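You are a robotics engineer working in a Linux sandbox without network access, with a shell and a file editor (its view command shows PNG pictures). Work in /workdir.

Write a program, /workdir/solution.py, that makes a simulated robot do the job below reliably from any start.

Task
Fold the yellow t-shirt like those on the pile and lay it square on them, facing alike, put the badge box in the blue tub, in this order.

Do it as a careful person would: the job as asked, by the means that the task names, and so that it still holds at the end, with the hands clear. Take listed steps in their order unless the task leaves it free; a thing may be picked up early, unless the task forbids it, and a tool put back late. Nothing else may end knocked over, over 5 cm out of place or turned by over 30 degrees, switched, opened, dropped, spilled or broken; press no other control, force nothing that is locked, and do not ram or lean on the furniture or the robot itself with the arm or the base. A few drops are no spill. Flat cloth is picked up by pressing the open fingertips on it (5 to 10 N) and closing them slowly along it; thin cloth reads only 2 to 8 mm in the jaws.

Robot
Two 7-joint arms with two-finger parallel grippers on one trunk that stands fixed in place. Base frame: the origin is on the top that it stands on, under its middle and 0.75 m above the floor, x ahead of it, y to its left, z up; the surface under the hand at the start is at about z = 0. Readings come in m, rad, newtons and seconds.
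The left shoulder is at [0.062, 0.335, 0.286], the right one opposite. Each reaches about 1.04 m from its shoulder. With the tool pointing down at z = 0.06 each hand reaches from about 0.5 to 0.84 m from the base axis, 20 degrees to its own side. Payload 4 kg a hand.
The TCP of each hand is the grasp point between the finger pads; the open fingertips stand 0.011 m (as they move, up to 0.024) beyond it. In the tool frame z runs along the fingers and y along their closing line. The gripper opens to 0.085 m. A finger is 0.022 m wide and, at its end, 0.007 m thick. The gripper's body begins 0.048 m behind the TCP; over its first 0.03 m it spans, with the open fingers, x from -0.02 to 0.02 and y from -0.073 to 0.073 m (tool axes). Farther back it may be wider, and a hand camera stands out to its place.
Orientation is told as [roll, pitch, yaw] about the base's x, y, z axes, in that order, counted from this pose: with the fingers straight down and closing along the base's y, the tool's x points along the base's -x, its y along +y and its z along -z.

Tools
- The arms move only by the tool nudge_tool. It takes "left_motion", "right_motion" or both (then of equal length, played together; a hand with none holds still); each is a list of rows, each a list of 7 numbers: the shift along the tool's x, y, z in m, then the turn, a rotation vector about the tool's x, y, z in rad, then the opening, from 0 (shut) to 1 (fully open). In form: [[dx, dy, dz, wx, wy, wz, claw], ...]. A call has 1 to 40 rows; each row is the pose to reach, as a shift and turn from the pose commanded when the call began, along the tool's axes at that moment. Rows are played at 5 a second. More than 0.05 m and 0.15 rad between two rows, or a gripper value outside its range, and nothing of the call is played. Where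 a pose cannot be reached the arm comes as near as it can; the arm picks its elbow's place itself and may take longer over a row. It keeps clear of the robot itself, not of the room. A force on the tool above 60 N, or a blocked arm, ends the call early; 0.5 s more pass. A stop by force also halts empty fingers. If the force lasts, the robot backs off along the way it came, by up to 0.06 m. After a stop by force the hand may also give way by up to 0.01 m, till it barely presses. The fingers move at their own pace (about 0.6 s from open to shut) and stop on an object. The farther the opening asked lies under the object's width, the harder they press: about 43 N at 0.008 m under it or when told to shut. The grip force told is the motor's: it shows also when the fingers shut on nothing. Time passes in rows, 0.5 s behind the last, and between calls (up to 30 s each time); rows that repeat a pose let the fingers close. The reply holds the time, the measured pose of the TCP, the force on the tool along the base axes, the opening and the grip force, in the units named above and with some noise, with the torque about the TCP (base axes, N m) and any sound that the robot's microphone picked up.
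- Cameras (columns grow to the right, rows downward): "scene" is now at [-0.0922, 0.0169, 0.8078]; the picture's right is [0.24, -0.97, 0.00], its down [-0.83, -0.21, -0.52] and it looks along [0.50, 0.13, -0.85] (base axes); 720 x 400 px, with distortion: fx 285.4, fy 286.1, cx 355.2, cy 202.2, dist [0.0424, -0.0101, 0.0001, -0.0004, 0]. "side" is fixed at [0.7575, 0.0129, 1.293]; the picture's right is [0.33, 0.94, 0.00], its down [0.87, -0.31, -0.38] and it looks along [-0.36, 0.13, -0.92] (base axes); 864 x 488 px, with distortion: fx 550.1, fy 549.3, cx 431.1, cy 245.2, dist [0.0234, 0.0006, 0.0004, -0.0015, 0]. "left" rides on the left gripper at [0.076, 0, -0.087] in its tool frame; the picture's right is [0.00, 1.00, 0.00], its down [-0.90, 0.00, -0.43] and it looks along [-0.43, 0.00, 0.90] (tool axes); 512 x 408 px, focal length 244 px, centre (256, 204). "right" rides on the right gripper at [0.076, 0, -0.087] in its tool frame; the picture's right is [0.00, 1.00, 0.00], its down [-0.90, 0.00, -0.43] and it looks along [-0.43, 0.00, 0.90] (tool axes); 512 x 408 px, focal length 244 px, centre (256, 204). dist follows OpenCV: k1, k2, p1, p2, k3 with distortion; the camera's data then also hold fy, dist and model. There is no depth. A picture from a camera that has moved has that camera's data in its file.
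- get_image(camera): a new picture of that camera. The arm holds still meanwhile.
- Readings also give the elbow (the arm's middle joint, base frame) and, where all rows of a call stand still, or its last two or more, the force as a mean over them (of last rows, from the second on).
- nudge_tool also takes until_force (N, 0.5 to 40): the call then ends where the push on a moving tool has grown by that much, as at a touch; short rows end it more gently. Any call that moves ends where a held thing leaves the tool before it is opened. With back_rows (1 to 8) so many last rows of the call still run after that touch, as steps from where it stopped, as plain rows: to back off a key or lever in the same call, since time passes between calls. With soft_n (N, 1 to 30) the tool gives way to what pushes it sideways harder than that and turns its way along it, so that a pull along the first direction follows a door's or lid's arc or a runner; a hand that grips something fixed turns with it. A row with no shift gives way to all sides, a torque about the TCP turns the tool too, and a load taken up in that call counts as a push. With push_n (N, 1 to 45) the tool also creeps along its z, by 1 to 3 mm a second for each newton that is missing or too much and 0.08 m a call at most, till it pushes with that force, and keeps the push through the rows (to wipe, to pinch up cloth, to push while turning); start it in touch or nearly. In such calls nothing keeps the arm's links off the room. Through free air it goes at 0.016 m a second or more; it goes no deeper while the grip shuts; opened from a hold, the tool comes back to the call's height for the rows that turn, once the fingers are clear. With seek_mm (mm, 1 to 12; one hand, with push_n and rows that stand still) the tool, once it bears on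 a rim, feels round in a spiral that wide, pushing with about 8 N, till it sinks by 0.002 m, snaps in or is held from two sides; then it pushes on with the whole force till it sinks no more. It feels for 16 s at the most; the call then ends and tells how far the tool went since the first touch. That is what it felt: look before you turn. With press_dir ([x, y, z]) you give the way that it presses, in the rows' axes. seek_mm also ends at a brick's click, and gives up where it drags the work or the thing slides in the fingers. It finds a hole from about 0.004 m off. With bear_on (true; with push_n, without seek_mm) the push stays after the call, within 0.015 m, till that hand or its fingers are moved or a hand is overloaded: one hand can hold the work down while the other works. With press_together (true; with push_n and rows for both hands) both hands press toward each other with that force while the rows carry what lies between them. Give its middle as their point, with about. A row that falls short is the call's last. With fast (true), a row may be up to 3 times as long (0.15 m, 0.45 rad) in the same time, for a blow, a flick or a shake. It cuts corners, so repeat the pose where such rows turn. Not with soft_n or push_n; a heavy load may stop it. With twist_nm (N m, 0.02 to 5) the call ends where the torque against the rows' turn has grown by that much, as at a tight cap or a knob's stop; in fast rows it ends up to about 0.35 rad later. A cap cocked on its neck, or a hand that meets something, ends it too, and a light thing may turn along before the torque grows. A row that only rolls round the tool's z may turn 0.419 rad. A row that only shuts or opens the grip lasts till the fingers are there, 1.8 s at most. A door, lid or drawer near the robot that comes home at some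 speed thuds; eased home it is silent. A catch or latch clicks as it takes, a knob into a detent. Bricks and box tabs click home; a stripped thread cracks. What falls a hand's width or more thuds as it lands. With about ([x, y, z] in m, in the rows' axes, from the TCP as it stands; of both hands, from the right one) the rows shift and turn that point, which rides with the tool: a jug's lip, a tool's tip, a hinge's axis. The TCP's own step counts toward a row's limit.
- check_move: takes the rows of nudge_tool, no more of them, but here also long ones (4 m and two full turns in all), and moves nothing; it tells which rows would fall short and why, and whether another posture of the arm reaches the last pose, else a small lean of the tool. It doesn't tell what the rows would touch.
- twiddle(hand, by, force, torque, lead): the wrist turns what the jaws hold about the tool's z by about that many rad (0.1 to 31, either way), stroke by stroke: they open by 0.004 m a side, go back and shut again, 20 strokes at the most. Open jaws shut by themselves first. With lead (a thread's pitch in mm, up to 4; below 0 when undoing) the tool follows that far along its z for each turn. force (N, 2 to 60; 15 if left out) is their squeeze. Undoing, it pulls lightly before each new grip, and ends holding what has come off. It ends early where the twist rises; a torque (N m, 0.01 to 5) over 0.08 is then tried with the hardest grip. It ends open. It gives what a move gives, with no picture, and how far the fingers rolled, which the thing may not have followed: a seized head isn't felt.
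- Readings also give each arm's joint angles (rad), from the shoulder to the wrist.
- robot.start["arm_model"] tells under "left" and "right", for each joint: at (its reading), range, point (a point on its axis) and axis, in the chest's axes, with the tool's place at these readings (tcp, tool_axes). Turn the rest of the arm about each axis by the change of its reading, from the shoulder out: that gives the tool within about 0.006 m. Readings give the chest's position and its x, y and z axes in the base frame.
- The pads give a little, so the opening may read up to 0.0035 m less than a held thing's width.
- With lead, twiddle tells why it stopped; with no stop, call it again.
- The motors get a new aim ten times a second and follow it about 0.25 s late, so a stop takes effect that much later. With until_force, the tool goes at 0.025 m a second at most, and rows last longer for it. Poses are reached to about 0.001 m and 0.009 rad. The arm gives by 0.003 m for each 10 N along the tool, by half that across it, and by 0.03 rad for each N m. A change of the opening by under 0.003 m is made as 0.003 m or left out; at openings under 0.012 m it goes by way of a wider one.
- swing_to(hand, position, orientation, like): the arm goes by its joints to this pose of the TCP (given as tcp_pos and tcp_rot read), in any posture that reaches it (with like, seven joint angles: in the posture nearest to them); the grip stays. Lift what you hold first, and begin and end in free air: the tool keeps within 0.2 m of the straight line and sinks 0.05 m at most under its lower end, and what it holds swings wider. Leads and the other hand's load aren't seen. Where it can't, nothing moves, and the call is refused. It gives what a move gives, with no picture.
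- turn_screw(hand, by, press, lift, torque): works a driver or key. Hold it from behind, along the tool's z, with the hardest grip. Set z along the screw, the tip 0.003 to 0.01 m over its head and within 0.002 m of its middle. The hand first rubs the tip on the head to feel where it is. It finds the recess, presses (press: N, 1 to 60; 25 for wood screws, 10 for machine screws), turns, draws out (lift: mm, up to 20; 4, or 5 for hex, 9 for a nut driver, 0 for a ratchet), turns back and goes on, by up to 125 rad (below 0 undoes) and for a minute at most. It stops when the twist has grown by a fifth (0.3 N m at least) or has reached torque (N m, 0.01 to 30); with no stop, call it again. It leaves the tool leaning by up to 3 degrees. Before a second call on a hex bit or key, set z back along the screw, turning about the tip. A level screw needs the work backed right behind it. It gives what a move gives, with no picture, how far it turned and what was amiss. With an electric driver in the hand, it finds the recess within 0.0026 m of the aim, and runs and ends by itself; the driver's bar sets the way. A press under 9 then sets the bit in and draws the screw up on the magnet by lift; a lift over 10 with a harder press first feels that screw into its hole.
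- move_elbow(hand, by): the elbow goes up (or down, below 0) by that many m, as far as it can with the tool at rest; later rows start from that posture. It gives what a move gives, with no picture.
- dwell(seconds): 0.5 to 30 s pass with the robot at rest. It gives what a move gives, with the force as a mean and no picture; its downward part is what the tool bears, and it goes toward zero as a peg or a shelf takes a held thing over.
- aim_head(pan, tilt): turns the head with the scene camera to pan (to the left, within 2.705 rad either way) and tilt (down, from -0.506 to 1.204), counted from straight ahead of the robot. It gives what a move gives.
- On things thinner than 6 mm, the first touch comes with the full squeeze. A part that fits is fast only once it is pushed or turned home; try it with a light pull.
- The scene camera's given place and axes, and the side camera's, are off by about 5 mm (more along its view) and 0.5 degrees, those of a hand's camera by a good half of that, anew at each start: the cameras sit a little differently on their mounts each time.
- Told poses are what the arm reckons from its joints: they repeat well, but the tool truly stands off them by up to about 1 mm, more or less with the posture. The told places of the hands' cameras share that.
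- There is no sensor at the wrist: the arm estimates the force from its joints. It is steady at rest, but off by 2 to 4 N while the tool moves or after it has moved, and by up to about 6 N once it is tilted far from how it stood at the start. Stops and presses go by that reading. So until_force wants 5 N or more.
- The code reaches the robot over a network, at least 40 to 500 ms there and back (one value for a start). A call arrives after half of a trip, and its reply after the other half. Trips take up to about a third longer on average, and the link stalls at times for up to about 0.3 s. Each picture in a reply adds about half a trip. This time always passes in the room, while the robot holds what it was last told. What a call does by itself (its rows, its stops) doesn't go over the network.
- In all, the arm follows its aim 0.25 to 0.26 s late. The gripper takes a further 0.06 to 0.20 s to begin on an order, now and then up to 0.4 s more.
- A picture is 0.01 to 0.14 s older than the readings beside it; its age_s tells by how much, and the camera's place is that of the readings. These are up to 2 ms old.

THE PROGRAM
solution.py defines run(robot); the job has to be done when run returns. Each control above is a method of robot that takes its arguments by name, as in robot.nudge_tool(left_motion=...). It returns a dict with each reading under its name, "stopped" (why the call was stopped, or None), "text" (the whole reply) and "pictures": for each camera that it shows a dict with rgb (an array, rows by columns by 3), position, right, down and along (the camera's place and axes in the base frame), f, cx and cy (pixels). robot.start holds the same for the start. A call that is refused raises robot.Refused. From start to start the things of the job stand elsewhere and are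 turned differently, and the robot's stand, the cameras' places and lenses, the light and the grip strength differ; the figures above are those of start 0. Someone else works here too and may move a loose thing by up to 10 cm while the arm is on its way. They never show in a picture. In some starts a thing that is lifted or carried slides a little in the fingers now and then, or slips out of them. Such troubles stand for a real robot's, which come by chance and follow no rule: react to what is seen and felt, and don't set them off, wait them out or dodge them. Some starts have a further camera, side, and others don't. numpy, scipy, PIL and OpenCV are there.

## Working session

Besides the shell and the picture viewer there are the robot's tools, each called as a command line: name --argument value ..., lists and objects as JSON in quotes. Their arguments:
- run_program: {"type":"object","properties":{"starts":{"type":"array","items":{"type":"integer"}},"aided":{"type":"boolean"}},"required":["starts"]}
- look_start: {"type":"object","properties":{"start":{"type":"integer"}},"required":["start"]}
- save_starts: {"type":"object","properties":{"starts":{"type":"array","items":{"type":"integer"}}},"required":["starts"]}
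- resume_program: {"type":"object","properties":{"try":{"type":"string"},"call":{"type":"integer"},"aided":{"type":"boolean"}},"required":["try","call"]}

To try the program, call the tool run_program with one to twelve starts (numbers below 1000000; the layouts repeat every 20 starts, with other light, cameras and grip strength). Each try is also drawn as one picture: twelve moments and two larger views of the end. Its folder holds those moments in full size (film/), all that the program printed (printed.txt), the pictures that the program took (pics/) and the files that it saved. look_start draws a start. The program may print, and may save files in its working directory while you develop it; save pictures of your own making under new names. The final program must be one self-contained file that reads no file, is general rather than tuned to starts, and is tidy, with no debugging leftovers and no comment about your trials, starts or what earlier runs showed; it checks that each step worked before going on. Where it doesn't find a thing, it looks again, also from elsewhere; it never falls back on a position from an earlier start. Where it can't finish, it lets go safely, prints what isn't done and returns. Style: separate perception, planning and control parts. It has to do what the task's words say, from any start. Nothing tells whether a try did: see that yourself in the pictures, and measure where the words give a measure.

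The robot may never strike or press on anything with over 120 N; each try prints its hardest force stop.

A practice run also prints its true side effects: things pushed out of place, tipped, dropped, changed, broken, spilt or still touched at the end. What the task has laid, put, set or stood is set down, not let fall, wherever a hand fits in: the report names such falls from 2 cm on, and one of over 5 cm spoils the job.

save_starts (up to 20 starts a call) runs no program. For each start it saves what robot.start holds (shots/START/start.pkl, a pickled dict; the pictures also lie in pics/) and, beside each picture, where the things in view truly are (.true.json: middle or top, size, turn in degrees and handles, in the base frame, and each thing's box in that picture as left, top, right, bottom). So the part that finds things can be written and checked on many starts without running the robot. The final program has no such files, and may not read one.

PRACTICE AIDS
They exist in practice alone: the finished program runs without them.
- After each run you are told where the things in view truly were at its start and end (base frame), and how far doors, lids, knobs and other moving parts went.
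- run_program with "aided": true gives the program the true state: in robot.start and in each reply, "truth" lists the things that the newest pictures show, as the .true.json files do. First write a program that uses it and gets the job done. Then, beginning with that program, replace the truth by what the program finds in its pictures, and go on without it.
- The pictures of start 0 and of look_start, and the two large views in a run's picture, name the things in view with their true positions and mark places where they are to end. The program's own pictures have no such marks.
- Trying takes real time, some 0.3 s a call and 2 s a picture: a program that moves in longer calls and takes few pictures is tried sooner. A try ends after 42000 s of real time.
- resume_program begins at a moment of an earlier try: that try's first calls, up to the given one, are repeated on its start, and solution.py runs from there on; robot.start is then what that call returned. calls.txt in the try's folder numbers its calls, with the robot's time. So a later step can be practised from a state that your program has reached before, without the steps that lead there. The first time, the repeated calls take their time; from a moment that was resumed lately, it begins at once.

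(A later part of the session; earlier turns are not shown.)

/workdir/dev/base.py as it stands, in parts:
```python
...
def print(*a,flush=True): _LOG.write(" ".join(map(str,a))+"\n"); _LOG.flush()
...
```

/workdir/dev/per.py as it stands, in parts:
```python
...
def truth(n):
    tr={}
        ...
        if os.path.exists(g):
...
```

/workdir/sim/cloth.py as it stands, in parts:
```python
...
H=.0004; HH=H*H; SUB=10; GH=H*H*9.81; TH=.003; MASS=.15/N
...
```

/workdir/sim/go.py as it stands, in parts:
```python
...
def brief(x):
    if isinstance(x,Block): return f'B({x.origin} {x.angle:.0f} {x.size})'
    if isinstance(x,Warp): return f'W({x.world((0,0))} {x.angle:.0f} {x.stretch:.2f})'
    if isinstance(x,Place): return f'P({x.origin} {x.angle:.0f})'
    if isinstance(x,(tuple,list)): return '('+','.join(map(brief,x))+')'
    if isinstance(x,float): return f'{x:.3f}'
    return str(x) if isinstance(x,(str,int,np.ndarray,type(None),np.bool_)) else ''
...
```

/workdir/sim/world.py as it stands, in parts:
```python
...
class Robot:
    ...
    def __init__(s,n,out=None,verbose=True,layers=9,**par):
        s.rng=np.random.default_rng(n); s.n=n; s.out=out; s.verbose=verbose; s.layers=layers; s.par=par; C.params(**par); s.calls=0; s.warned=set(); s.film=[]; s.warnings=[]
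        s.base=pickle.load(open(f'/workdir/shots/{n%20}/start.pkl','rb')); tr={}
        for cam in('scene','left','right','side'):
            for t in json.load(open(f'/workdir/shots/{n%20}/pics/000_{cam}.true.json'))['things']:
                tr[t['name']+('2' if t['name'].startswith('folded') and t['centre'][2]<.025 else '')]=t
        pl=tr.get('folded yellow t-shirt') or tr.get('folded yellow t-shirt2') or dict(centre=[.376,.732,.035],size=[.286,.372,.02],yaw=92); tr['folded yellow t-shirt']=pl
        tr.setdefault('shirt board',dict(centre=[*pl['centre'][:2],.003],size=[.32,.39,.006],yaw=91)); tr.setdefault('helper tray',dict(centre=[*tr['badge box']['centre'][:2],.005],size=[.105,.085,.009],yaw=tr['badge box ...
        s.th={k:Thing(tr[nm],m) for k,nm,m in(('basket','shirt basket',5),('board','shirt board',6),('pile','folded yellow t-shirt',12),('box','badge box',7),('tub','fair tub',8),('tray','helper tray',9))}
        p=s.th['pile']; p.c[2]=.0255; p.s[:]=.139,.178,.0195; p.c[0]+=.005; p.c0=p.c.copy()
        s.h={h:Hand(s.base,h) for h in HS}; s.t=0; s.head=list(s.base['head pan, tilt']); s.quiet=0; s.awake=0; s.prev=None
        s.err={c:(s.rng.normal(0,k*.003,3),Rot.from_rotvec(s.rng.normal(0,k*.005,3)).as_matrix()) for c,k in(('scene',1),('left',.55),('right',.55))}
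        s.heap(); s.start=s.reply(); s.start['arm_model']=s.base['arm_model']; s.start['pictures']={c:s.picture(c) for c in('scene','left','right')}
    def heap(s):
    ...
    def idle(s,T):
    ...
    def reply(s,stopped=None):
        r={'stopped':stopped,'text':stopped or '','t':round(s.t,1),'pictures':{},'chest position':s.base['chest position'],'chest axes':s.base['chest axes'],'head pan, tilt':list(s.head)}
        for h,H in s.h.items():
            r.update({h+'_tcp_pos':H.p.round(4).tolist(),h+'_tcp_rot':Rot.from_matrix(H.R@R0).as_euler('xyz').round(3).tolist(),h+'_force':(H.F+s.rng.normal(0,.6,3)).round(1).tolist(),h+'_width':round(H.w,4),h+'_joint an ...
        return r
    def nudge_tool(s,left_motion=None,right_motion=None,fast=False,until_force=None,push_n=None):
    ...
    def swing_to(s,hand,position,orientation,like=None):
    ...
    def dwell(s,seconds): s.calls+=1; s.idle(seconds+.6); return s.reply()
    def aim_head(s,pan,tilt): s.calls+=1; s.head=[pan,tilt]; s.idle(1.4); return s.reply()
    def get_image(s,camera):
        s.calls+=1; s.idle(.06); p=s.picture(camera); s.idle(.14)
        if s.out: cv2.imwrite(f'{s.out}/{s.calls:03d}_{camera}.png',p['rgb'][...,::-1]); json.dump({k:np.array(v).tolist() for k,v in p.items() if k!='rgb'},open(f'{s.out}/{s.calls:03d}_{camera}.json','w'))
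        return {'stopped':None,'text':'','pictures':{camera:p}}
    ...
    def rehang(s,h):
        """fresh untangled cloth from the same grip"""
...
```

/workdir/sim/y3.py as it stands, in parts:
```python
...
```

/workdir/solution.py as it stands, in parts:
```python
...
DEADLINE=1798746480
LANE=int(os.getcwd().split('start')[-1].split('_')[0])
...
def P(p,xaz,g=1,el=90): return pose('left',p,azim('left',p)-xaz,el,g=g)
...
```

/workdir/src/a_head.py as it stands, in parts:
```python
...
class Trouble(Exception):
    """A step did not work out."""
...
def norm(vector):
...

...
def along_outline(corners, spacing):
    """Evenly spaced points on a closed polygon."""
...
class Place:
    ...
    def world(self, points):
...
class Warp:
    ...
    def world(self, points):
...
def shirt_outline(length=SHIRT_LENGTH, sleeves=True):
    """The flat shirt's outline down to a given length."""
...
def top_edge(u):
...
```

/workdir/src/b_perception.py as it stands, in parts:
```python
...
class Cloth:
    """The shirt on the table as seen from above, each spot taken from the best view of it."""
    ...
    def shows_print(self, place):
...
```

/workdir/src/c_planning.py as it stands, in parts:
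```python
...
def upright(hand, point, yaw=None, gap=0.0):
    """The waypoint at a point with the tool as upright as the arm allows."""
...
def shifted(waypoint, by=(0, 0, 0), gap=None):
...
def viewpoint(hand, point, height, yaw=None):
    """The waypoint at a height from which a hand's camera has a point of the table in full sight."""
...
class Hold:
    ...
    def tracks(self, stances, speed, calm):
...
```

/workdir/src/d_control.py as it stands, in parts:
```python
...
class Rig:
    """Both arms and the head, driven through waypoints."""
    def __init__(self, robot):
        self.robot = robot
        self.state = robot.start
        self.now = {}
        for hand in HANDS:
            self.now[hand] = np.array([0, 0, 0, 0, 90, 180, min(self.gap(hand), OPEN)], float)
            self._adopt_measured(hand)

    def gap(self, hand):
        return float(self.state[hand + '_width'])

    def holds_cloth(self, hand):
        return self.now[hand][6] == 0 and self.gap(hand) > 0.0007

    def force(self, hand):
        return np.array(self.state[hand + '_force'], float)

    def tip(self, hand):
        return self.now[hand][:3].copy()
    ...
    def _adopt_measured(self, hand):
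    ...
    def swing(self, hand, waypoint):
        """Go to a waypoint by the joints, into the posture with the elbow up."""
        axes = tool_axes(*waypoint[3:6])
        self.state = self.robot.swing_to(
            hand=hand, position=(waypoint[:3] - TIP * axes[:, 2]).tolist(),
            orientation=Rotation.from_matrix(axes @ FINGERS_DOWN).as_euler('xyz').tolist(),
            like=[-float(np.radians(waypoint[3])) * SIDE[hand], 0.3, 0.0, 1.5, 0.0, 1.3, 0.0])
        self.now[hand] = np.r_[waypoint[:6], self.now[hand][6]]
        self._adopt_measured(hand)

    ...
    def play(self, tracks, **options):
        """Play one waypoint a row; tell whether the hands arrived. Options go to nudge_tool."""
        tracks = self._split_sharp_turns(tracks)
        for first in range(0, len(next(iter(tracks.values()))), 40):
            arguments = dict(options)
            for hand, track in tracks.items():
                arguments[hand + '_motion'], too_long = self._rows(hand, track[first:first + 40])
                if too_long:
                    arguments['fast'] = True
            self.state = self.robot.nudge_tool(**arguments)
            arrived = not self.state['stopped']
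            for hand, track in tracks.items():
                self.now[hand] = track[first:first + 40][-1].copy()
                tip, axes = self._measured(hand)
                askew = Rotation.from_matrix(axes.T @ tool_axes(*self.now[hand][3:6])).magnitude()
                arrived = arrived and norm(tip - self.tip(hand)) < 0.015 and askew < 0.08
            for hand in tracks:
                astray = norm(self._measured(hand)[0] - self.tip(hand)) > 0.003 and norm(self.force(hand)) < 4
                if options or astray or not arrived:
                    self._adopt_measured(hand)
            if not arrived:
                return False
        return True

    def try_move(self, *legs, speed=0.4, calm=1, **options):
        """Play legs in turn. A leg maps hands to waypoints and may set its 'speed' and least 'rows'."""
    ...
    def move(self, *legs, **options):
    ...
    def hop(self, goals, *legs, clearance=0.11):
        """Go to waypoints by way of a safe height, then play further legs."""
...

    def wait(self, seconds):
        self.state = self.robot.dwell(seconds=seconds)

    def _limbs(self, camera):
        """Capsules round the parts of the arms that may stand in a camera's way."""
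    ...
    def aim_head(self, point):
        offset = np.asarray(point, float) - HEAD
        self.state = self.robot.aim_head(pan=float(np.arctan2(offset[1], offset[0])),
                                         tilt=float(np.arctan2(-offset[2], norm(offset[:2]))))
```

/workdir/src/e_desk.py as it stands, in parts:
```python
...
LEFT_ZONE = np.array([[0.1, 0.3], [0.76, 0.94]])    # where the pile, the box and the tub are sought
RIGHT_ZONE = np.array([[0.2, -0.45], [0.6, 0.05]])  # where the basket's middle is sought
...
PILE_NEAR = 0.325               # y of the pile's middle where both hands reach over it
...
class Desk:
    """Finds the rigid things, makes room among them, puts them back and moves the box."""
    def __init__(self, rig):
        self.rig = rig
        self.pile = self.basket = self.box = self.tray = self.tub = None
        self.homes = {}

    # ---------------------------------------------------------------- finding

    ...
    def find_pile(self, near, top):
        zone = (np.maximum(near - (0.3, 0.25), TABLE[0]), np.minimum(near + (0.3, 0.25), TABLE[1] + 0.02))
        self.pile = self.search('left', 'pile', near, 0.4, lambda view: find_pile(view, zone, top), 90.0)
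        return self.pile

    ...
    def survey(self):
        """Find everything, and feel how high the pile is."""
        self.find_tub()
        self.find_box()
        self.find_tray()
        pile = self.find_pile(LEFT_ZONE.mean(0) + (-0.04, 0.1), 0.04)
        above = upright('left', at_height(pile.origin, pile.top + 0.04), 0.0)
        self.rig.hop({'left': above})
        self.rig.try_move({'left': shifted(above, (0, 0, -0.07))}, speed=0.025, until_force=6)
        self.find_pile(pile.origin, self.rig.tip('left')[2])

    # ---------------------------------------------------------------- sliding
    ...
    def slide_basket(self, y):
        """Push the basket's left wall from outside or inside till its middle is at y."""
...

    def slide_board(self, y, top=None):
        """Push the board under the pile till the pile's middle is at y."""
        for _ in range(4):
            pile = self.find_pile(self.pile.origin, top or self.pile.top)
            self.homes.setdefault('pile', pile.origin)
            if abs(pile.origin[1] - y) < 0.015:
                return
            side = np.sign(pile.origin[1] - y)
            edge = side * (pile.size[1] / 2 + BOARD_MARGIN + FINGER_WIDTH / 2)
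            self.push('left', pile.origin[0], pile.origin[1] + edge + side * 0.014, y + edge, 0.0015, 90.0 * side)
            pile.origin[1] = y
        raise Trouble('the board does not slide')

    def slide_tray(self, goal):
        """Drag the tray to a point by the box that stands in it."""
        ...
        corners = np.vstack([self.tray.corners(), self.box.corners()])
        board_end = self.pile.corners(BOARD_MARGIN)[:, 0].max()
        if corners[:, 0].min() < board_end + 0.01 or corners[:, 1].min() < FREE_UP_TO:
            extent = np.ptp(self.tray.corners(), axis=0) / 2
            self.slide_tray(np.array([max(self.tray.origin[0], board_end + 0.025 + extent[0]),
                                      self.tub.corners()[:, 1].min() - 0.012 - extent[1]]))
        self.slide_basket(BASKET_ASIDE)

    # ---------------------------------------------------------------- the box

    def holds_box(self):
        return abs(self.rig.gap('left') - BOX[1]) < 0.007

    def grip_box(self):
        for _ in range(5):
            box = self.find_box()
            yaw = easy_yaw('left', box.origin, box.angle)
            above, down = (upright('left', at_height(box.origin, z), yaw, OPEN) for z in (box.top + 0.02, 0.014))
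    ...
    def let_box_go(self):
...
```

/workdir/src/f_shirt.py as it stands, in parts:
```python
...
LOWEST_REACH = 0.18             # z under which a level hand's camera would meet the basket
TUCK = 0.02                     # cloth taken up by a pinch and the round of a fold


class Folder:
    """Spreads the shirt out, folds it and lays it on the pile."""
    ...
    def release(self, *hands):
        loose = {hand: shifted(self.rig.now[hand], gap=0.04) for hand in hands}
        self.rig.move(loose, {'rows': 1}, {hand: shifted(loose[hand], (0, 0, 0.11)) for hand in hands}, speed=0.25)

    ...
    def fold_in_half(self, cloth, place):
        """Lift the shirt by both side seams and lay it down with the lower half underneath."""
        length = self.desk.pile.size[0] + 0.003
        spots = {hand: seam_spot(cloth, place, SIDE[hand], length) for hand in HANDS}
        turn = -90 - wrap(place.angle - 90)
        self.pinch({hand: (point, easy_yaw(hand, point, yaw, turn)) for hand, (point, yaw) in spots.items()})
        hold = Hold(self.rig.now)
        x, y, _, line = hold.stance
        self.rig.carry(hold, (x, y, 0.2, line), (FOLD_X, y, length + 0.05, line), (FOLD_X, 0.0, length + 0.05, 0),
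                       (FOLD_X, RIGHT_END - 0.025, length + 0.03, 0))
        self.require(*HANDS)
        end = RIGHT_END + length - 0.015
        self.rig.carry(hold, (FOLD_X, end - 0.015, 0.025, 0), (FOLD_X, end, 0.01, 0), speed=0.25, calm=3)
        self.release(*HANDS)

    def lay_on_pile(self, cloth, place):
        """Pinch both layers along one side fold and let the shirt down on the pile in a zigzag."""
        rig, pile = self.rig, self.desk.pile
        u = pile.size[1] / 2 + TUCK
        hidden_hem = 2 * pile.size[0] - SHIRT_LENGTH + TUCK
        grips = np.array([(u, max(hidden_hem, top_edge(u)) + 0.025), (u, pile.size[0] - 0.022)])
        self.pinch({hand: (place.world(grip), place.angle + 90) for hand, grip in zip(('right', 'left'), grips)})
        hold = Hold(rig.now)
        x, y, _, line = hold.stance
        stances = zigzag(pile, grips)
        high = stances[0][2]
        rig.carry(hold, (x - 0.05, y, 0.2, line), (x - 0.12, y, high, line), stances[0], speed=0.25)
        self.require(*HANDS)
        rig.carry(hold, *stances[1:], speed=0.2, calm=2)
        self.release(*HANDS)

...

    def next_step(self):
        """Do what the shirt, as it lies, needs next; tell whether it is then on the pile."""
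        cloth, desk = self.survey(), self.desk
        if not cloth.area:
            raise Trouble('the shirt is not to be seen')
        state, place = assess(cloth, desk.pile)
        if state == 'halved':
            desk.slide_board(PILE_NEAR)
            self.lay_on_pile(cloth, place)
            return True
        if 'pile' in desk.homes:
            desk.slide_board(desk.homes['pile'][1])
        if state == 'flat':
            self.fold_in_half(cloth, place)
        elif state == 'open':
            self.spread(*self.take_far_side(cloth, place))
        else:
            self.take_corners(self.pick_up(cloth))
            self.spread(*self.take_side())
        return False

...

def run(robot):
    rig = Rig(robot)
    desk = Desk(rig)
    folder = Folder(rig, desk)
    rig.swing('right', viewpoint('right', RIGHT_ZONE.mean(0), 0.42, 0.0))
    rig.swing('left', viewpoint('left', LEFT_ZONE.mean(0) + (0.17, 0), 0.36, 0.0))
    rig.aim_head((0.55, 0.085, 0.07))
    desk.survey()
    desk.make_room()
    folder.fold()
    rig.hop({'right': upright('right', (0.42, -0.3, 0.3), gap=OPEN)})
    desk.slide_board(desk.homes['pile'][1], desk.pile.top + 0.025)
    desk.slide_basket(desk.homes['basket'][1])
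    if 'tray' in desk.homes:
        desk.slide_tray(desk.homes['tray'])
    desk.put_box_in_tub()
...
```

```bash
cd /workdir; python3 - <<'E'
import re
def sub(f,a,b):
    s=open(f).read(); assert s.count(a)==1,(f,a,s.count(a)); open(f,'w').write(s.replace(a,b))
d='src/d_control.py'
sub(d,'''    def gap(self, hand):
''','''    def _order(self, control, **arguments):
        try:
            self.state = control(**arguments)
        except self.robot.Refused as refusal:
            raise Trouble(f'the robot refused a move ({refusal})') from refusal

    def gap(self, hand):
''')
sub(d,'''        self.state = self.robot.swing_to(
            hand=hand, position=(waypoint[:3] - TIP * axes[:, 2]).tolist(),
            orientation=Rotation.from_matrix(axes @ FINGERS_DOWN).as_euler('xyz').tolist(),
            like=[-float(np.radians(waypoint[3])) * SIDE[hand], 0.3, 0.0, 1.5, 0.0, 1.3, 0.0])
''','''        self._order(self.robot.swing_to, hand=hand, position=(waypoint[:3] - TIP * axes[:, 2]).tolist(),
                    orientation=Rotation.from_matrix(axes @ FINGERS_DOWN).as_euler('xyz').tolist(),
                    like=[-float(np.radians(waypoint[3])) * SIDE[hand], 0.3, 0.0, 1.5, 0.0, 1.3, 0.0])
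''')
sub(d,'''        self._adopt_measured(hand)

    def _rows(''','''        self._adopt_measured(hand)

    def unwind(self, hand, waypoint):
        """Swing to a waypoint, or to one near it if the robot finds no way there."""
        for shift in ((0, 0, 0), (0, 0, -0.06), (-0.06, 0, -0.03), (-0.03, -0.08, -0.03)):
            try:
                return self.swing(hand, upright(hand, waypoint[:3] + shift))
            except Trouble as trouble:
                print(f'Trying again: {trouble}.')
        raise Trouble(f'the {hand} arm cannot be unwound')

    def _rows(''')
sub(d,"self.state = self.robot.nudge_tool(**arguments)","self._order(self.robot.nudge_tool, **arguments)")
sub(d,'''    def wait(self, seconds):
        self.state = self.robot.dwell(seconds=seconds)

''','''    def withdraw(self):
        """Take the open hands up and aside."""
        self.hop({hand: upright(hand, (0.42, 0.35 * SIDE[hand], 0.35), gap=OPEN) for hand in HANDS})

''')
sub(d,'''        self.state = self.robot.aim_head(pan=float(np.arctan2(offset[1], offset[0])),
                                         tilt=float(np.arctan2(-offset[2], norm(offset[:2]))))''','''        self._order(self.robot.aim_head, pan=float(np.arctan2(offset[1], offset[0])),
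                    tilt=float(np.arctan2(-offset[2], norm(offset[:2]))))''')
e='src/e_desk.py'
sub(e,'''        self.homes = {}
''','''        self.homes = {}
        self.shirt_end = TABLE[0, 1]    # y up to which yellow cloth is not the pile's
''')
sub(e,'''        zone = (np.maximum(near - (0.3, 0.25), TABLE[0]), np''','''        zone = (np.maximum(near - (0.3, 0.25), (0.0, self.shirt_end)), np''')
sub(e,'''        """Find everything, and feel how high the pile is."""
''','''        """Find everything, and feel how high the pile is."""
        self.rig.unwind('right', viewpoint('right', RIGHT_ZONE.mean(0), 0.42))
        self.rig.unwind('left', viewpoint('left', LEFT_ZONE.mean(0) + (0.17, 0), 0.36))
        self.rig.aim_head((0.55, 0.085, 0.07))
''')
sub(e,'''    def slide_board(self, y, top=None):''','''    def slide_board(self, y):''')
sub(e,"top or self.pile.top)","self.pile.top)")
sub(e,'''    # ---------------------------------------------------------------- the box
''','''    def put_back(self):
        self.rig.withdraw()
        self.slide_board(self.homes['pile'][1])
        self.slide_basket(self.homes['basket'][1])
        if 'tray' in self.homes:
            self.slide_tray(self.homes['tray'])

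    def let_go(self):
        """Stand the box on whatever is under it, if it is in the hand, and lift the hands."""
        if self.holds_box():
            self.rig.try_move({'left': shifted(self.rig.now['left'], (0, 0, -0.07))}, speed=0.02, until_force=6)
            self.let_box_go()
        self.rig.withdraw()

    # ---------------------------------------------------------------- the box
''')
sub(e,'''        return abs(self.rig.gap('left') - BOX[1]) < 0.007''','''        gap = self.rig.gap('left')
        return abs(gap - BOX[1]) < 0.007 and self.rig.state['left_grip_force'] > 5''')
f='src/f_shirt.py'
sub(f,'''        self.rig.move(loose, {'rows': 1}, {hand: shifted(loose[hand], (0, 0, 0.11)) for hand in hands}, speed=0.25)''',
'''        lifted = {hand: shifted(loose[hand], (0, 0, 0.11 * (loose[hand][2] < 0.2))) for hand in hands}
        self.rig.move(loose, {'rows': 1}, lifted, speed=0.25)''')
sub(f,"length = self.desk.pile.size[0] + 0.003","length = self.desk.pile.size[0] - 0.012")
sub(f,'''        u = pile.size[1] / 2 + TUCK
        hidden_hem = 2 * pile.size[0] - SHIRT_LENGTH + TUCK
        grips = np.array([(u, max(hidden_hem, top_edge(u)) + 0.025), (u, pile.size[0] - 0.022)])
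''','''        u = pile.size[1] / 2 + GRIP_U
        grips = np.array([(u, GRIP_V), (u, pile.size[0] - 0.022)])
''')
sub(f,'''TUCK = 0.02                     # cloth taken up by a pinch and the round of a fold
''','''GRIP_U, GRIP_V = 0.005, 0.085
FOLDED_HEIGHT = 0.025
''')
sub(f,'''            desk.slide_board(PILE_NEAR)
            self.lay_on_pile(cloth, place)
            return True
''','''            desk.shirt_end = cloth.points[cloth.mask][:, 1].max() + 0.012
            desk.slide_board(max(PILE_NEAR, desk.shirt_end + desk.pile.size[1] / 2 + BOARD_MARGIN))
            self.lay_on_pile(cloth, place)
            desk.shirt_end = TABLE[0, 1]
            return self.lies_square()
''')
sub(f,'''    def next_step(self):''','''    def lies_square(self):
        before = self.desk.pile
        self.rig.withdraw()
        self.desk.find_pile(before.origin, before.top + FOLDED_HEIGHT)
        return True

    def next_step(self):''')
s=open(f).read(); i=s.index('def run(robot):')
open(f,'w').write(s[:i]+'''def persist(step, recover, tries=3):
    """Do a step; after trouble, recover and try it again."""
    for tries_left in reversed(range(tries)):
        try:
            return step()
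        except Trouble as trouble:
            recover()
            if not tries_left:
                raise
            print(f'Trying again: {trouble}.')


def run(robot):
    rig = Rig(robot)
    desk = Desk(rig)
    folder = Folder(rig, desk)
    to_do = [('find the things', lambda: persist(desk.survey, rig.withdraw)),
             ('make room', lambda: persist(desk.make_room, desk.let_go)),
             ('fold the shirt onto the pile', folder.fold),
             ('put the moved things back', lambda: persist(desk.put_back, desk.let_go)),
             ('put the badge box in the tub', lambda: persist(desk.put_box_in_tub, desk.let_go)),
             ('take the hands away', rig.withdraw)]
    for index, (_, step) in enumerate(to_do):
        try:
            step()
        except Trouble as trouble:
            print(f'Giving up: {trouble}. Not done: ' + ', '.join(name for name, _ in to_do[index:]) + '.')
            return
    print('The shirt is on the pile and the badge box is in the tub.')
''')
sub('src/e_desk.py','''        self.find_pile(pile.origin, self.rig.tip('left')[2])
''','''        self.homes['pile'] = self.find_pile(pile.origin, self.rig.tip('left')[2]).origin.copy()
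''')
sub('src/e_desk.py','''            self.homes.setdefault('pile', pile.origin)
''','')
sub(f,'''        if 'pile' in desk.homes:
''','''        if abs(desk.pile.origin[1] - desk.homes['pile'][1]) > 0.03:
''')
s=open('sim/world.py').read()
s=s.replace("h+'_width':round(H.w,4),","h+'_width':round(H.w,4),h+'_grip_force':30. if H.shut else 0.,"); open('sim/world.py','w').write(s)
E
grep -n "homes.setdefault" src/*.py; cat sim/y2.py; grep -n "grip\|width" runs/005_start2/log.txt runs/005_start3/log.txt | head -20; grep -n " w 0.04" runs/005_start*/log.txt | head -5 | cut -c1-200
```

```text
src/e_desk.py:92:            self.homes.setdefault('basket', basket.origin)
src/e_desk.py:118:            self.homes.setdefault('tray', tray.origin)
from lab2 import *
def go(lb,comp):
    R,rig,desk,f=setup(lb=lb,comp=comp); flat(R,.44,-.22,True); c=f.survey(); st,pl=assess(c,desk.pile)
    ims=[]; oc=rig.carry; n=[0]
    def carry(hold,*a,**k):
        oc(hold,*a,**k)
        if not n[0]: ims.append(look(R,(0,-2,.5),(.43,-.25,.22),.8,f'{lb} {comp}')); 
        else: ims.append(top(R,(.43,0),.75))
        n[0]+=1
    rig.carry=carry; f.fold_in_half(c,pl); rig.carry=oc; c=f.survey(); st,pl=assess(c,desk.pile); ims.append(top(R,(.43,0),.75,st))
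    print(lb,comp,st,brief(pl),'hem v',[round(float((R.point(u,.675)-R.point(0,.03))[1]+.03),3) for u in(-.16,0,.16)],'len',round(C.POS[:,1].max()-R.point(.074,0)[1],3))
    R.save(f'/tmp/half{lb}.pkl'); pickle.dump(rig.now,open(f'/tmp/half{lb}.st','wb')); return ims
par(go,[(.01,.03),(.014,.03),(.018,.03),(.024,.03)],6,320)
runs/005_start3/log.txt:22:     left [0.6263, 0.4617, 0.0388] err [ 0.    -0.001  0.002] F [0.9, -1.1, -0.3] w 0.0492 q [-0.41  0.95 -0.35  1.31  0.35  0.94  0.25]
runs/005_start3/log.txt:25:     left [0.6676, 0.6779, 0.1405] err [ 0.001 -0.002  0.001] F [0.0, -0.5, -0.4] w 0.0492 q [-0.52  1.16  0.02  0.42 -0.03  1.56 -1.07]
runs/005_start3/log.txt:29:     left [0.6676, 0.6785, 0.0513] err [ 0.001 -0.002  0.001] F [0.2, -0.3, -0.7] w 0.0492 q [-0.52  1.21  0.03  0.59 -0.03  1.34 -1.07]
runs/005_start3/log.txt:32:     left [0.6679, 0.6788, 0.0389] err [ 0.001 -0.001  0.009] F [-0.1, -0.5, 1.5] w 0.0492 q [-0.52  1.23  0.03  0.6  -0.03  1.32 -1.07]
```

```bash
cd /workdir/sim; time python y2.py 2>&1 | tail; time python y3.py | cut -c1-250
```

```text
0.01 0.03 halved W([ 0.439 -0.204] -0 0.86) hem v [0.05, 0.047, 0.055] len 0.332
0.018 0.03 halved W([ 0.442 -0.211] 1 0.86) hem v [0.055, 0.05, 0.048] len 0.352
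0.014 0.03 halved W([ 0.443 -0.212] 3 0.84) hem v [0.057, 0.051, 0.047] len 0.363
0.024 0.03 halved W([ 0.437 -0.217] 2 0.87) hem v [0.057, 0.052, 0.049] len 0.363
0.01 {'left': [[-0.19, 0.36], [-0.18, 0.41], [-0.13, 0.41], [-0.17, 0.34], [-0.16, 0.37], [-0.15, 0.39], [-0.14, 0.31]], 'right': [[-0.17, 0.07], [-0.12, 0.08], [-0.16, 0.08], [-0.15, 0.65], [-0.14, 0.1]]}
0.018 {'left': [[-0.17, 0.33], [-0.17, 0.41], [-0.11, 0.32], [-0.15, 0.39], [-0.14, 0.36], [-0.13, 0.36]], 'right': [[-0.17, 0.08], [-0.12, 0.1], [-0.16, 0.65], [-0.14, 0.08], [-0.13, 0.09]]}
0.014 {'left': [[-0.18, 0.35], [-0.12, 0.4], [-0.16, 0.38], [-0.15, 0.33], [-0.14, 0.33]], 'right': [[-0.19, 0.09], [-0.13, 0.63], [-0.17, 0.64], [-0.16, 0.63], [-0.14, 0.62]]}
0.024 {'left': [[-0.18, 0.33], [-0.13, 0.38], [-0.17, 0.4], [-0.15, 0.35]], 'right': [[-0.18, 0.09], [-0.13, 0.09], [-0.17, 0.08], [-0.15, 0.08], [-0.14, 0.65]]}
real	0m8.417s
user	0m15.321s
sys	0m0.355s

real	0m12.922s
user	0m24.119s
sys	0m0.134s
```

View /workdir/sim/v.png

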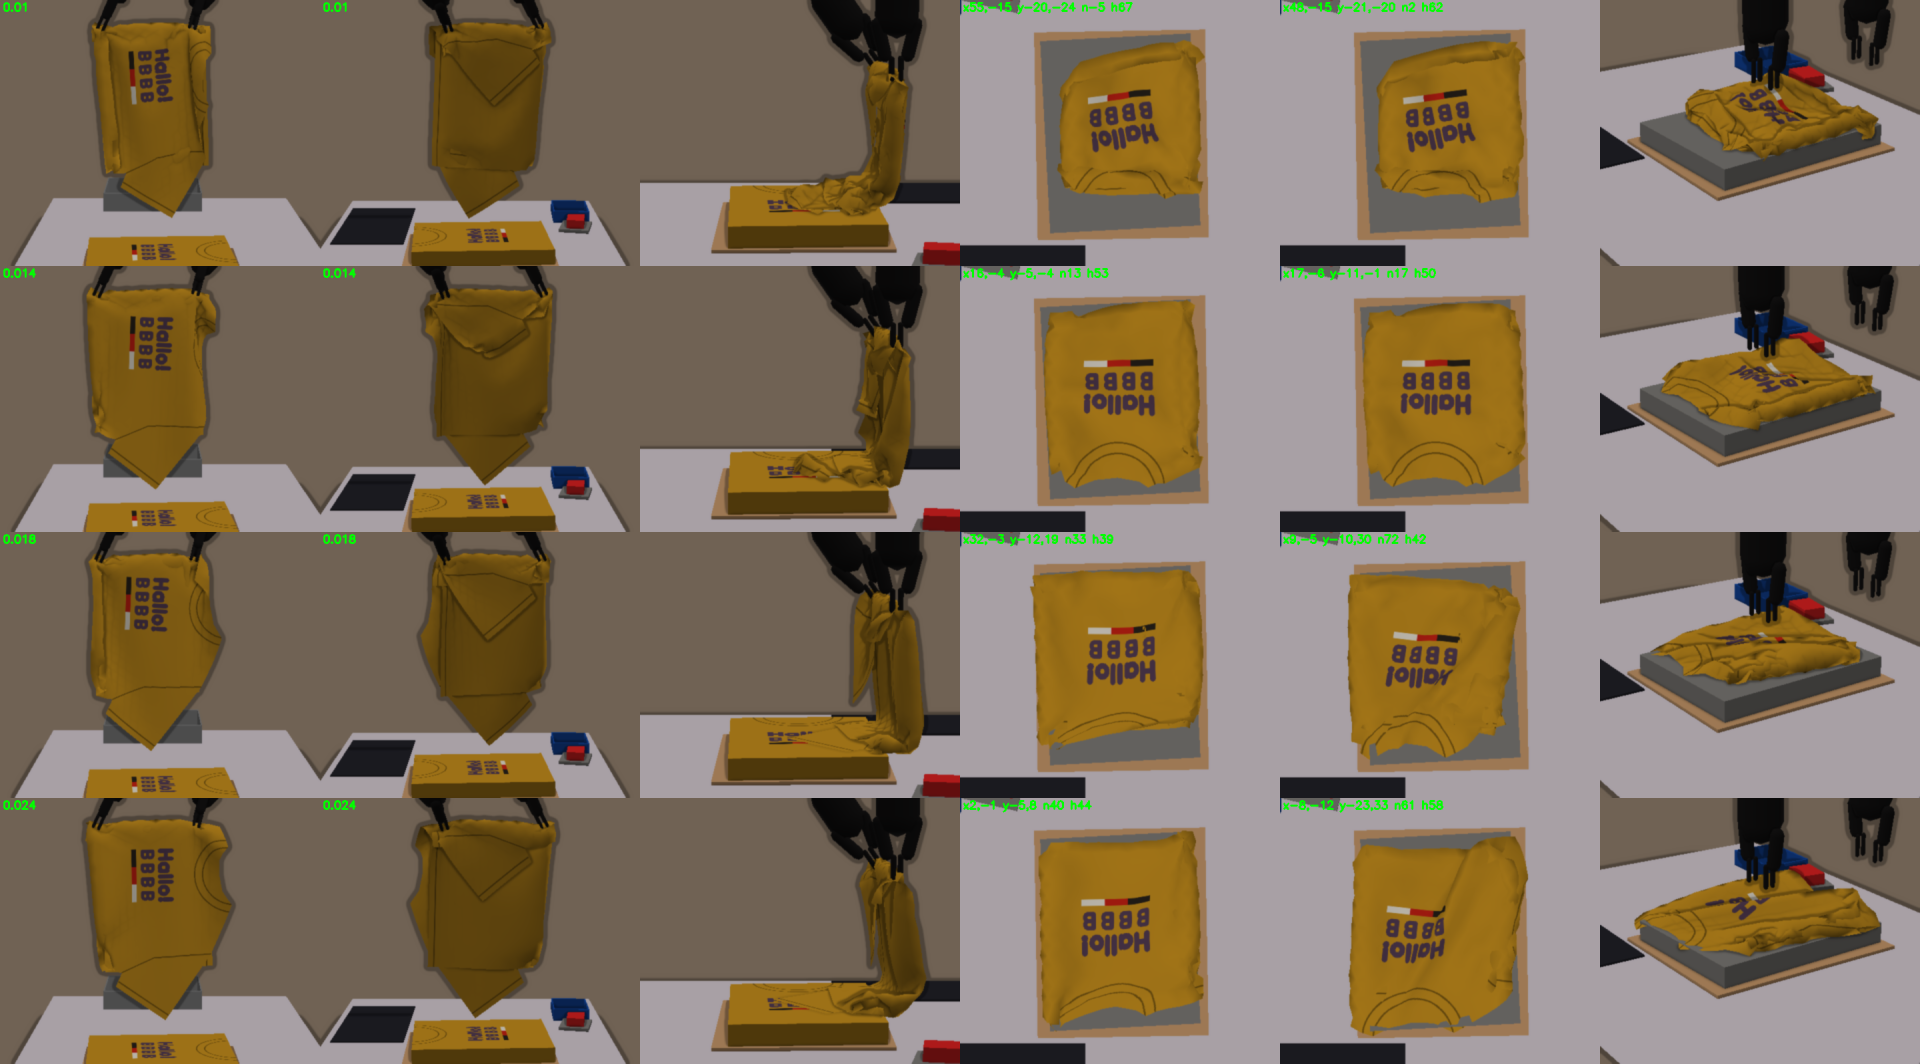

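```bash
cd /workdir; cat > dev/tail.py <<'E'


# ======================================================================== DEV ONLY
import json as _json, os as _os, time as _time, traceback as _tb, pickle as _pickle
np.set_printoptions(precision=3, suppress=True, linewidth=200)
_LOG = open('log.txt', 'w'); _J = open('calls.jsonl', 'w')
try: LANE = int(_os.getcwd().rsplit('start', 1)[1].split('_')[0])
except Exception: LANE = 0
_print = print
def log(*a):
    _LOG.write(' '.join(map(str, a)) + '\n'); _LOG.flush()
def print(*a):
    log('PRINT', *a); _print(*a)
class Stop(BaseException): pass
class Proxy:
    def __init__(s, robot):
        s.r = robot; s.start = robot.start; s.Refused = robot.Refused; s.n = 0; s.t = robot.start.get('t', 0); s.side = 'side' in robot.start.get('pictures', {}) or _os.path.exists('pics/000_side.png')
        s.truth = {}; s.deadline = DEADLINE; s.note('start', {}, {k: v for k, v in robot.start.items() if k != 'arm_model'})
    def note(s, name, kw, r):
        _J.write(_json.dumps({'n': s.n, 'name': name, 'kw': kw, 'r': {k: v for k, v in r.items() if k != 'pictures'}}, default=lambda o: np.asarray(o).tolist()) + '\n'); _J.flush()
        for t in r.get('truth') or []: s.truth[t['name']] = t
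    def __getattr__(s, name):
        def call(**kw):
            if _time.time() > s.deadline: raise Stop()
            t = _time.time()
            try: r = getattr(s.r, name)(**kw)
            except s.Refused as e:
                log(f'   REFUSED {name} {e}'); _J.write(_json.dumps({'n': s.n, 'name': name, 'kw': kw, 'refused': str(e)}, default=lambda o: np.asarray(o).tolist()) + '\n'); raise
            s.n += 1; s.note(name, kw, r); hands = [h for h in HANDS if h + '_motion' in kw or kw.get('hand') == h]
            opt = {k: v for k, v in kw.items() if k in ('fast', 'push_n', 'until_force', 'camera')}
            rows = len(kw[hands[0] + '_motion']) if name == 'nudge_tool' else ''
            dt = r.get('t', s.t) - s.t; s.t = r.get('t', s.t)
            log(f"   [{s.n}] {name} {rows} {opt or ''} t={s.t} dt={dt:.1f} real={_time.time() - t:.0f} {_time.strftime('%H:%M')}", ('STOP ' + r['stopped'][:150]) if r.get('stopped') else '')
            for h in hands:
                log(f"        {h[0]} {np.array(r[h + '_tcp_pos'])} F{np.array(r[h + '_force'])} w={r[h + '_width']} g={r[h + '_grip_force']} q{np.round(r[h + '_joint angles'], 1)}")
            extra = [l for l in r.get('text', '').split('\n') if l and not l.startswith(('t:', 'left_', 'right_', 'chest', 'head pan', 'left joints', 'right joints', 'stopped')) and name != 'get_image']
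            if extra: log('        TEXT', ' | '.join(extra)[:400])
            return r
        return call
    def snap(s, *cams):
        for c in cams:
            if c != 'side' or s.side: s.get_image(camera=c)
def brief(x):
    if isinstance(x, Block): return f'B({x.origin} {x.angle:.0f} {x.size})'
    if isinstance(x, Warp): return f'W({x.world((0, 0))} {x.angle:.0f} {x.stretch:.2f})'
    if isinstance(x, Place): return f'P({x.origin} {x.angle:.0f})'
    if isinstance(x, (tuple, list)): return '(' + ','.join(map(brief, x)) + ')'
    if isinstance(x, float): return f'{x:.3f}'
    return str(x) if isinstance(x, (str, int, np.ndarray, type(None), np.bool_)) else ''
PX = None
def trace(owner, name, after=()):
    fn = getattr(owner, name) if owner else globals()[name]
    def w(*a, **k):
        if owner in (Folder, Desk): log(f'> [{PX.n}] {name}')
        try: r = fn(*a, **k)
        except Trouble as e:
            log(f'< [{PX.n}] t={PX.t} {name} TROUBLE {e}'); raise
        log(f'< [{PX.n}] t={PX.t} {name} {brief(r)}')
        PX.snap(*after)
        return r
    setattr(owner, name, w) if owner else globals().__setitem__(name, w)
_find = Cloth.find
def _f(self, length):
    pl, m = _find(self, length); outline = along_outline(shirt_outline(length), .02)
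    im = np.dstack([self.mask * 200, self.ink * 255, ~self.seen * 100]).astype(np.uint8)
    cv2.polylines(im, [np.rint(((pl.world(outline) - TABLE[0]) / CELL)[:, ::-1]).astype(np.int32)], True, (0, 255, 255)); im = im[::-1, ::-1].copy()
    cv2.putText(im, f'{LANE}:{PX.n} {m:.2f} {pl.angle:.0f} {pl.stretch:.2f}', (4, 350), 0, .8, (0, 255, 0), 2); cv2.imwrite(f'm{PX.n:03d}_{length:.2f}.png', im)
    log(f'  fit {length:.2f} match {m:.2f} {brief(pl)} area {self.area:.3f} print {self.shows_print(pl)}')
    return pl, m
Cloth.find = _f
_run = run
def run(robot):
    global PX
    PX = Proxy(robot); log('LANE', LANE, _time.ctime())
    try: dev_run(PX)
    except Stop: log('STOPPED', _time.ctime())
    except Exception: log(_tb.format_exc())
    log('END', PX.t, _time.ctime())
E
cat > dev/b1.py <<'E'
for _n in ('pick_up', 'find_tip', 'hand_over', 'take_far_side', 'pinch', 'next_step', 'lies_square'): trace(Folder, _n)
trace(Folder, 'take_tip', ('scene',))
for _n in ('take_corners', 'take_side', 'spread', 'fold_in_half'): trace(Folder, _n, ('side',))
trace(Folder, 'lay_on_pile', ('side', 'scene'))
for _n in ('survey', 'find_basket', 'find_pile', 'find_box', 'find_tray', 'find_tub', 'slide_basket', 'slide_board', 'slide_tray', 'put_box_in_tub'): trace(Desk, _n)
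for _n in ('assess', 'find_doubled_shirt', 'hanging_tip'): trace(None, _n)
_carry = Rig.carry
def _c(self, hold, *st, **k):
    _carry(self, hold, *st, **k)
    if st[-1][2] > 0.2 or st[-1][0] > 0.3: PX.snap('scene')
Rig.carry = _c
_play = Rig.play
def _p(self, tracks, **o):
    try: return _play(self, tracks, **o)
    except Trouble as e:
        if 'push_n' not in o or len(tracks) < 2: raise
        return all([_play(self, {h: t}, **o) for h, t in tracks.items()])
Rig.play = _p
class Enough(BaseException): pass
_pd = Folder.put_down; NTR = [3]
def _put_down(self):
    log('PUT DOWN'); PX.snap('scene', 'side'); NTR[0] -= 1; _pd(self)
    if NTR[0] <= 0 or _time.time() > DEADLINE - 45 * 60: raise Enough()
Folder.put_down = _put_down
_fold = Folder.fold
def _fo(self):
    try: _fold(self)
    except Enough: log('ENOUGH')
Folder.fold = _fo
def dev_run(robot): _run(robot)
E
cat > build.sh <<'E'
#!/bin/bash
# build.sh            -> final solution.py
# build.sh MIN file   -> dev build with watchdog
cd /workdir
if [ $# -eq 0 ]; then cat src/?_*.py > solution.py
else m=$1; shift; { cat src/?_*.py; echo; echo "DEADLINE = $(( $(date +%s) + m*60 ))"; cat dev/tail.py "$@"; } > solution.py; fi
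python3 -m py_compile solution.py && echo built $(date) $(wc -l < solution.py)
E
chmod +x build.sh; ./build.sh 170 dev/b1.py
cat > sim/devtest.py <<'E'
"""run /workdir/solution.py (dev build) in the stand-in"""
import os,sys,shutil,runpy
os.environ['OMP_NUM_THREADS']=os.environ['OPENBLAS_NUM_THREADS']='1'
from world import *
cv2.setNumThreads(1)
n=int(sys.argv[1]); out=f'/workdir/sim/o/000_start{n}'; shutil.rmtree(out,ignore_errors=True); os.makedirs(out); os.chdir(out)
R=Robot(n,out=out,**{'lb':.016,'comp':.03,**eval('dict('+','.join(sys.argv[2:])+')')})
g={'__name__':'sol'}; exec(compile(open('/workdir/solution.py').read(),'solution.py','exec'),g)
_ft=g['Folder'].take_tip
def _take_tip(self,holder):
    R.rehang(holder); R.idle(.4); return _ft(self,holder)
g['Folder'].take_tip=_take_tip
g['run'](R); print({k:(np.round(T.c-T.c0,3).tolist()) for k,T in R.th.items()},'sim',round(R.t),'awake',round(R.awake))
E
cd sim; (timeout 400 python devtest.py 3 > a.txt 2>&1 & timeout 400 python devtest.py 6 > b.txt 2>&1; wait); cat a.txt b.txt | cut -c1-200; grep -v "^  \|^>" o/000_start3/log.txt | cut -c1-170 | tail -70
```

```text
built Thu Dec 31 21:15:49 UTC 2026 1481
!! [36] t=58.0 hand touches basket 13
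Trying again: the shirt is not held by a hem corner.
!! [151] t=248.0 self 10 20 0.015
Trying again: the board does not slide.
Trying again: the board does not slide.
Giving up: the board does not slide. Not done: put the moved things back, put the badge box in the tub, take the hands away.
{'basket': [0.0, -0.275, 0.0], 'board': [0.0, -0.026, 0.0], 'pile': [0.0, -0.026, 0.0], 'box': [0.049, 0.069, 0.0], 'tub': [0.0, 0.0, 0.0], 'tray': [0.037, 0.066, 0.0]} sim 446 awake 236
!! [27] t=41.2 hand touches box 3
!! [37] t=57.2 hand touches box 3
!! [46] t=73.0 hand touches basket 13
!! [96] t=149.2 hand touches basket 17
!! [221] t=342.8 hand touches basket 17
!! [242] t=381.2 hand touches basket 15
!! [243] t=382.2 hand touches basket 15
Trying again: the shirt is not held by a hem corner.
!! [336] t=513.2 hand touches basket 17
!! [337] t=514.2 hand touches basket 17
Giving up: the shirt could not be folded. Not done: fold the shirt onto the pile, put the moved things back, put the badge box in the tub, take the hands away.
{'basket': [0.0, -0.267, 0.0], 'board': [0.0, 0.0, 0.0], 'pile': [0.0, 0.0, 0.0], 'box': [0.083, 0.091, 0.0], 'tub': [0.0, 0.0, 0.0], 'tray': [0.081, 0.082, 0.0]} sim 613 awake 476
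< [57] t=91.6 hanging_tip [0.638 0.119 0.294]
< [59] t=91.6 hanging_tip [0.619 0.082 0.262]
< [61] t=91.6 hanging_tip [0.613 0.087 0.262]
< [61] t=91.6 find_tip [0.616 0.084 0.262]
< [62] t=96.1 take_tip None
< [64] t=100.3 take_corners None
< [66] t=104.1 find_doubled_shirt (0.372,left,31.625,P([ 0.379 -0.167] 32),P([ 0.051 -0.167] -32))
< [66] t=104.1 take_side TROUBLE the shirt is not held by a hem corner
< [66] t=104.1 next_step TROUBLE the shirt is not held by a hem corner
PRINT Trying again: the shirt is not held by a hem corner.
PUT DOWN
< [73] t=112.0 assess (heap,None)
< [77] t=119.4 pinch None
< [77] t=119.4 pick_up right
< [80] t=123.9 hanging_tip [ 0.565 -0.017  0.358]
< [82] t=123.9 hanging_tip [ 0.569 -0.04   0.363]
< [84] t=123.9 hanging_tip [ 0.569 -0.052  0.368]
< [84] t=123.9 find_tip [ 0.569 -0.046  0.366]
< [85] t=128.9 take_tip None
< [88] t=136.1 hand_over None
< [90] t=136.1 hanging_tip [0.581 0.091 0.287]
< [92] t=136.1 hanging_tip [0.606 0.029 0.277]
< [94] t=136.1 hanging_tip [0.555 0.054 0.273]
< [96] t=136.1 hanging_tip [0.561 0.051 0.27 ]
< [96] t=136.1 find_tip [0.558 0.052 0.271]
< [97] t=140.8 take_tip None
< [99] t=145.0 take_corners None
< [101] t=148.8 find_doubled_shirt (0.823,right,24.282,P([0.302 0.49 ] 156),P([0.128 0.49 ] 204))
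< [108] t=157.9 pinch None
< [108] t=157.9 take_far_side (,right)
< [108] t=157.9 take_side (,right)
< [113] t=171.2 spread None
< [113] t=171.2 next_step False
< [117] t=173.0 assess (open,W([0.419 0.417] 172 0.85))
< [119] t=178.2 pinch None
< [119] t=178.2 take_far_side (,right)
< [124] t=190.9 spread None
< [124] t=190.9 next_step False
< [128] t=192.7 assess (flat,W([0.439 0.358] 176 0.85))
< [130] t=200.4 pinch None
< [135] t=212.8 fold_in_half None
< [135] t=212.8 next_step False
< [139] t=216.9 assess (halved,W([ 0.428 -0.189] -0 0.82))
< [141] t=219.5 find_pile B([0.384 0.725] 1 [0.373 0.293 0.045])
< [146] t=233.2 find_pile B([0.391 0.326] 1 [0.373 0.293 0.045])
< [146] t=233.2 slide_board None
< [148] t=239.2 pinch None
< [153] t=252.9 lay_on_pile None
< [159] t=258.9 find_pile B([0.392 0.309] 1 [0.359 0.326 0.07 ])
< [159] t=258.9 lies_square True
< [159] t=258.9 next_step True
< [162] t=263.0 find_pile B([0.394 0.311] 2 [0.36 0.32 0.07])
< [169] t=281.5 find_pile B([0.387 0.681] 2 [0.362 0.318 0.07 ])
< [176] t=296.2 find_pile B([0.386 0.683] 2 [0.363 0.317 0.07 ])
< [183] t=310.9 find_pile B([0.386 0.684] 2 [0.36  0.315 0.07 ])
< [186] t=321.1 slide_board TROUBLE the board does not slide
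PRINT Trying again: the board does not slide.
< [192] t=327.8 find_pile B([0.386 0.684] 2 [0.36  0.315 0.07 ])
< [199] t=342.5 find_pile B([0.386 0.685] 1 [0.36  0.316 0.07 ])
< [206] t=357.2 find_pile B([0.387 0.685] 1 [0.36  0.316 0.07 ])
< [213] t=371.9 find_pile B([0.387 0.685] 1 [0.361 0.317 0.07 ])
< [216] t=382.0 slide_board TROUBLE the board does not slide
PRINT Trying again: the board does not slide.
< [222] t=388.8 find_pile B([0.387 0.686] 1 [0.361 0.318 0.07 ])
< [229] t=403.5 find_pile B([0.387 0.687] 1 [0.361 0.318 0.07 ])
< [236] t=418.2 find_pile B([0.387 0.687] 1 [0.361 0.319 0.07 ])
< [243] t=432.9 find_pile B([0.387 0.685] 1 [0.361 0.316 0.07 ])
< [246] t=443.0 slide_board TROUBLE the board does not slide
PRINT Giving up: the board does not slide. Not done: put the moved things back, put the badge box in the tub, take the hands away.
END 445.4 Thu Dec 31 21:17:01 2026
```

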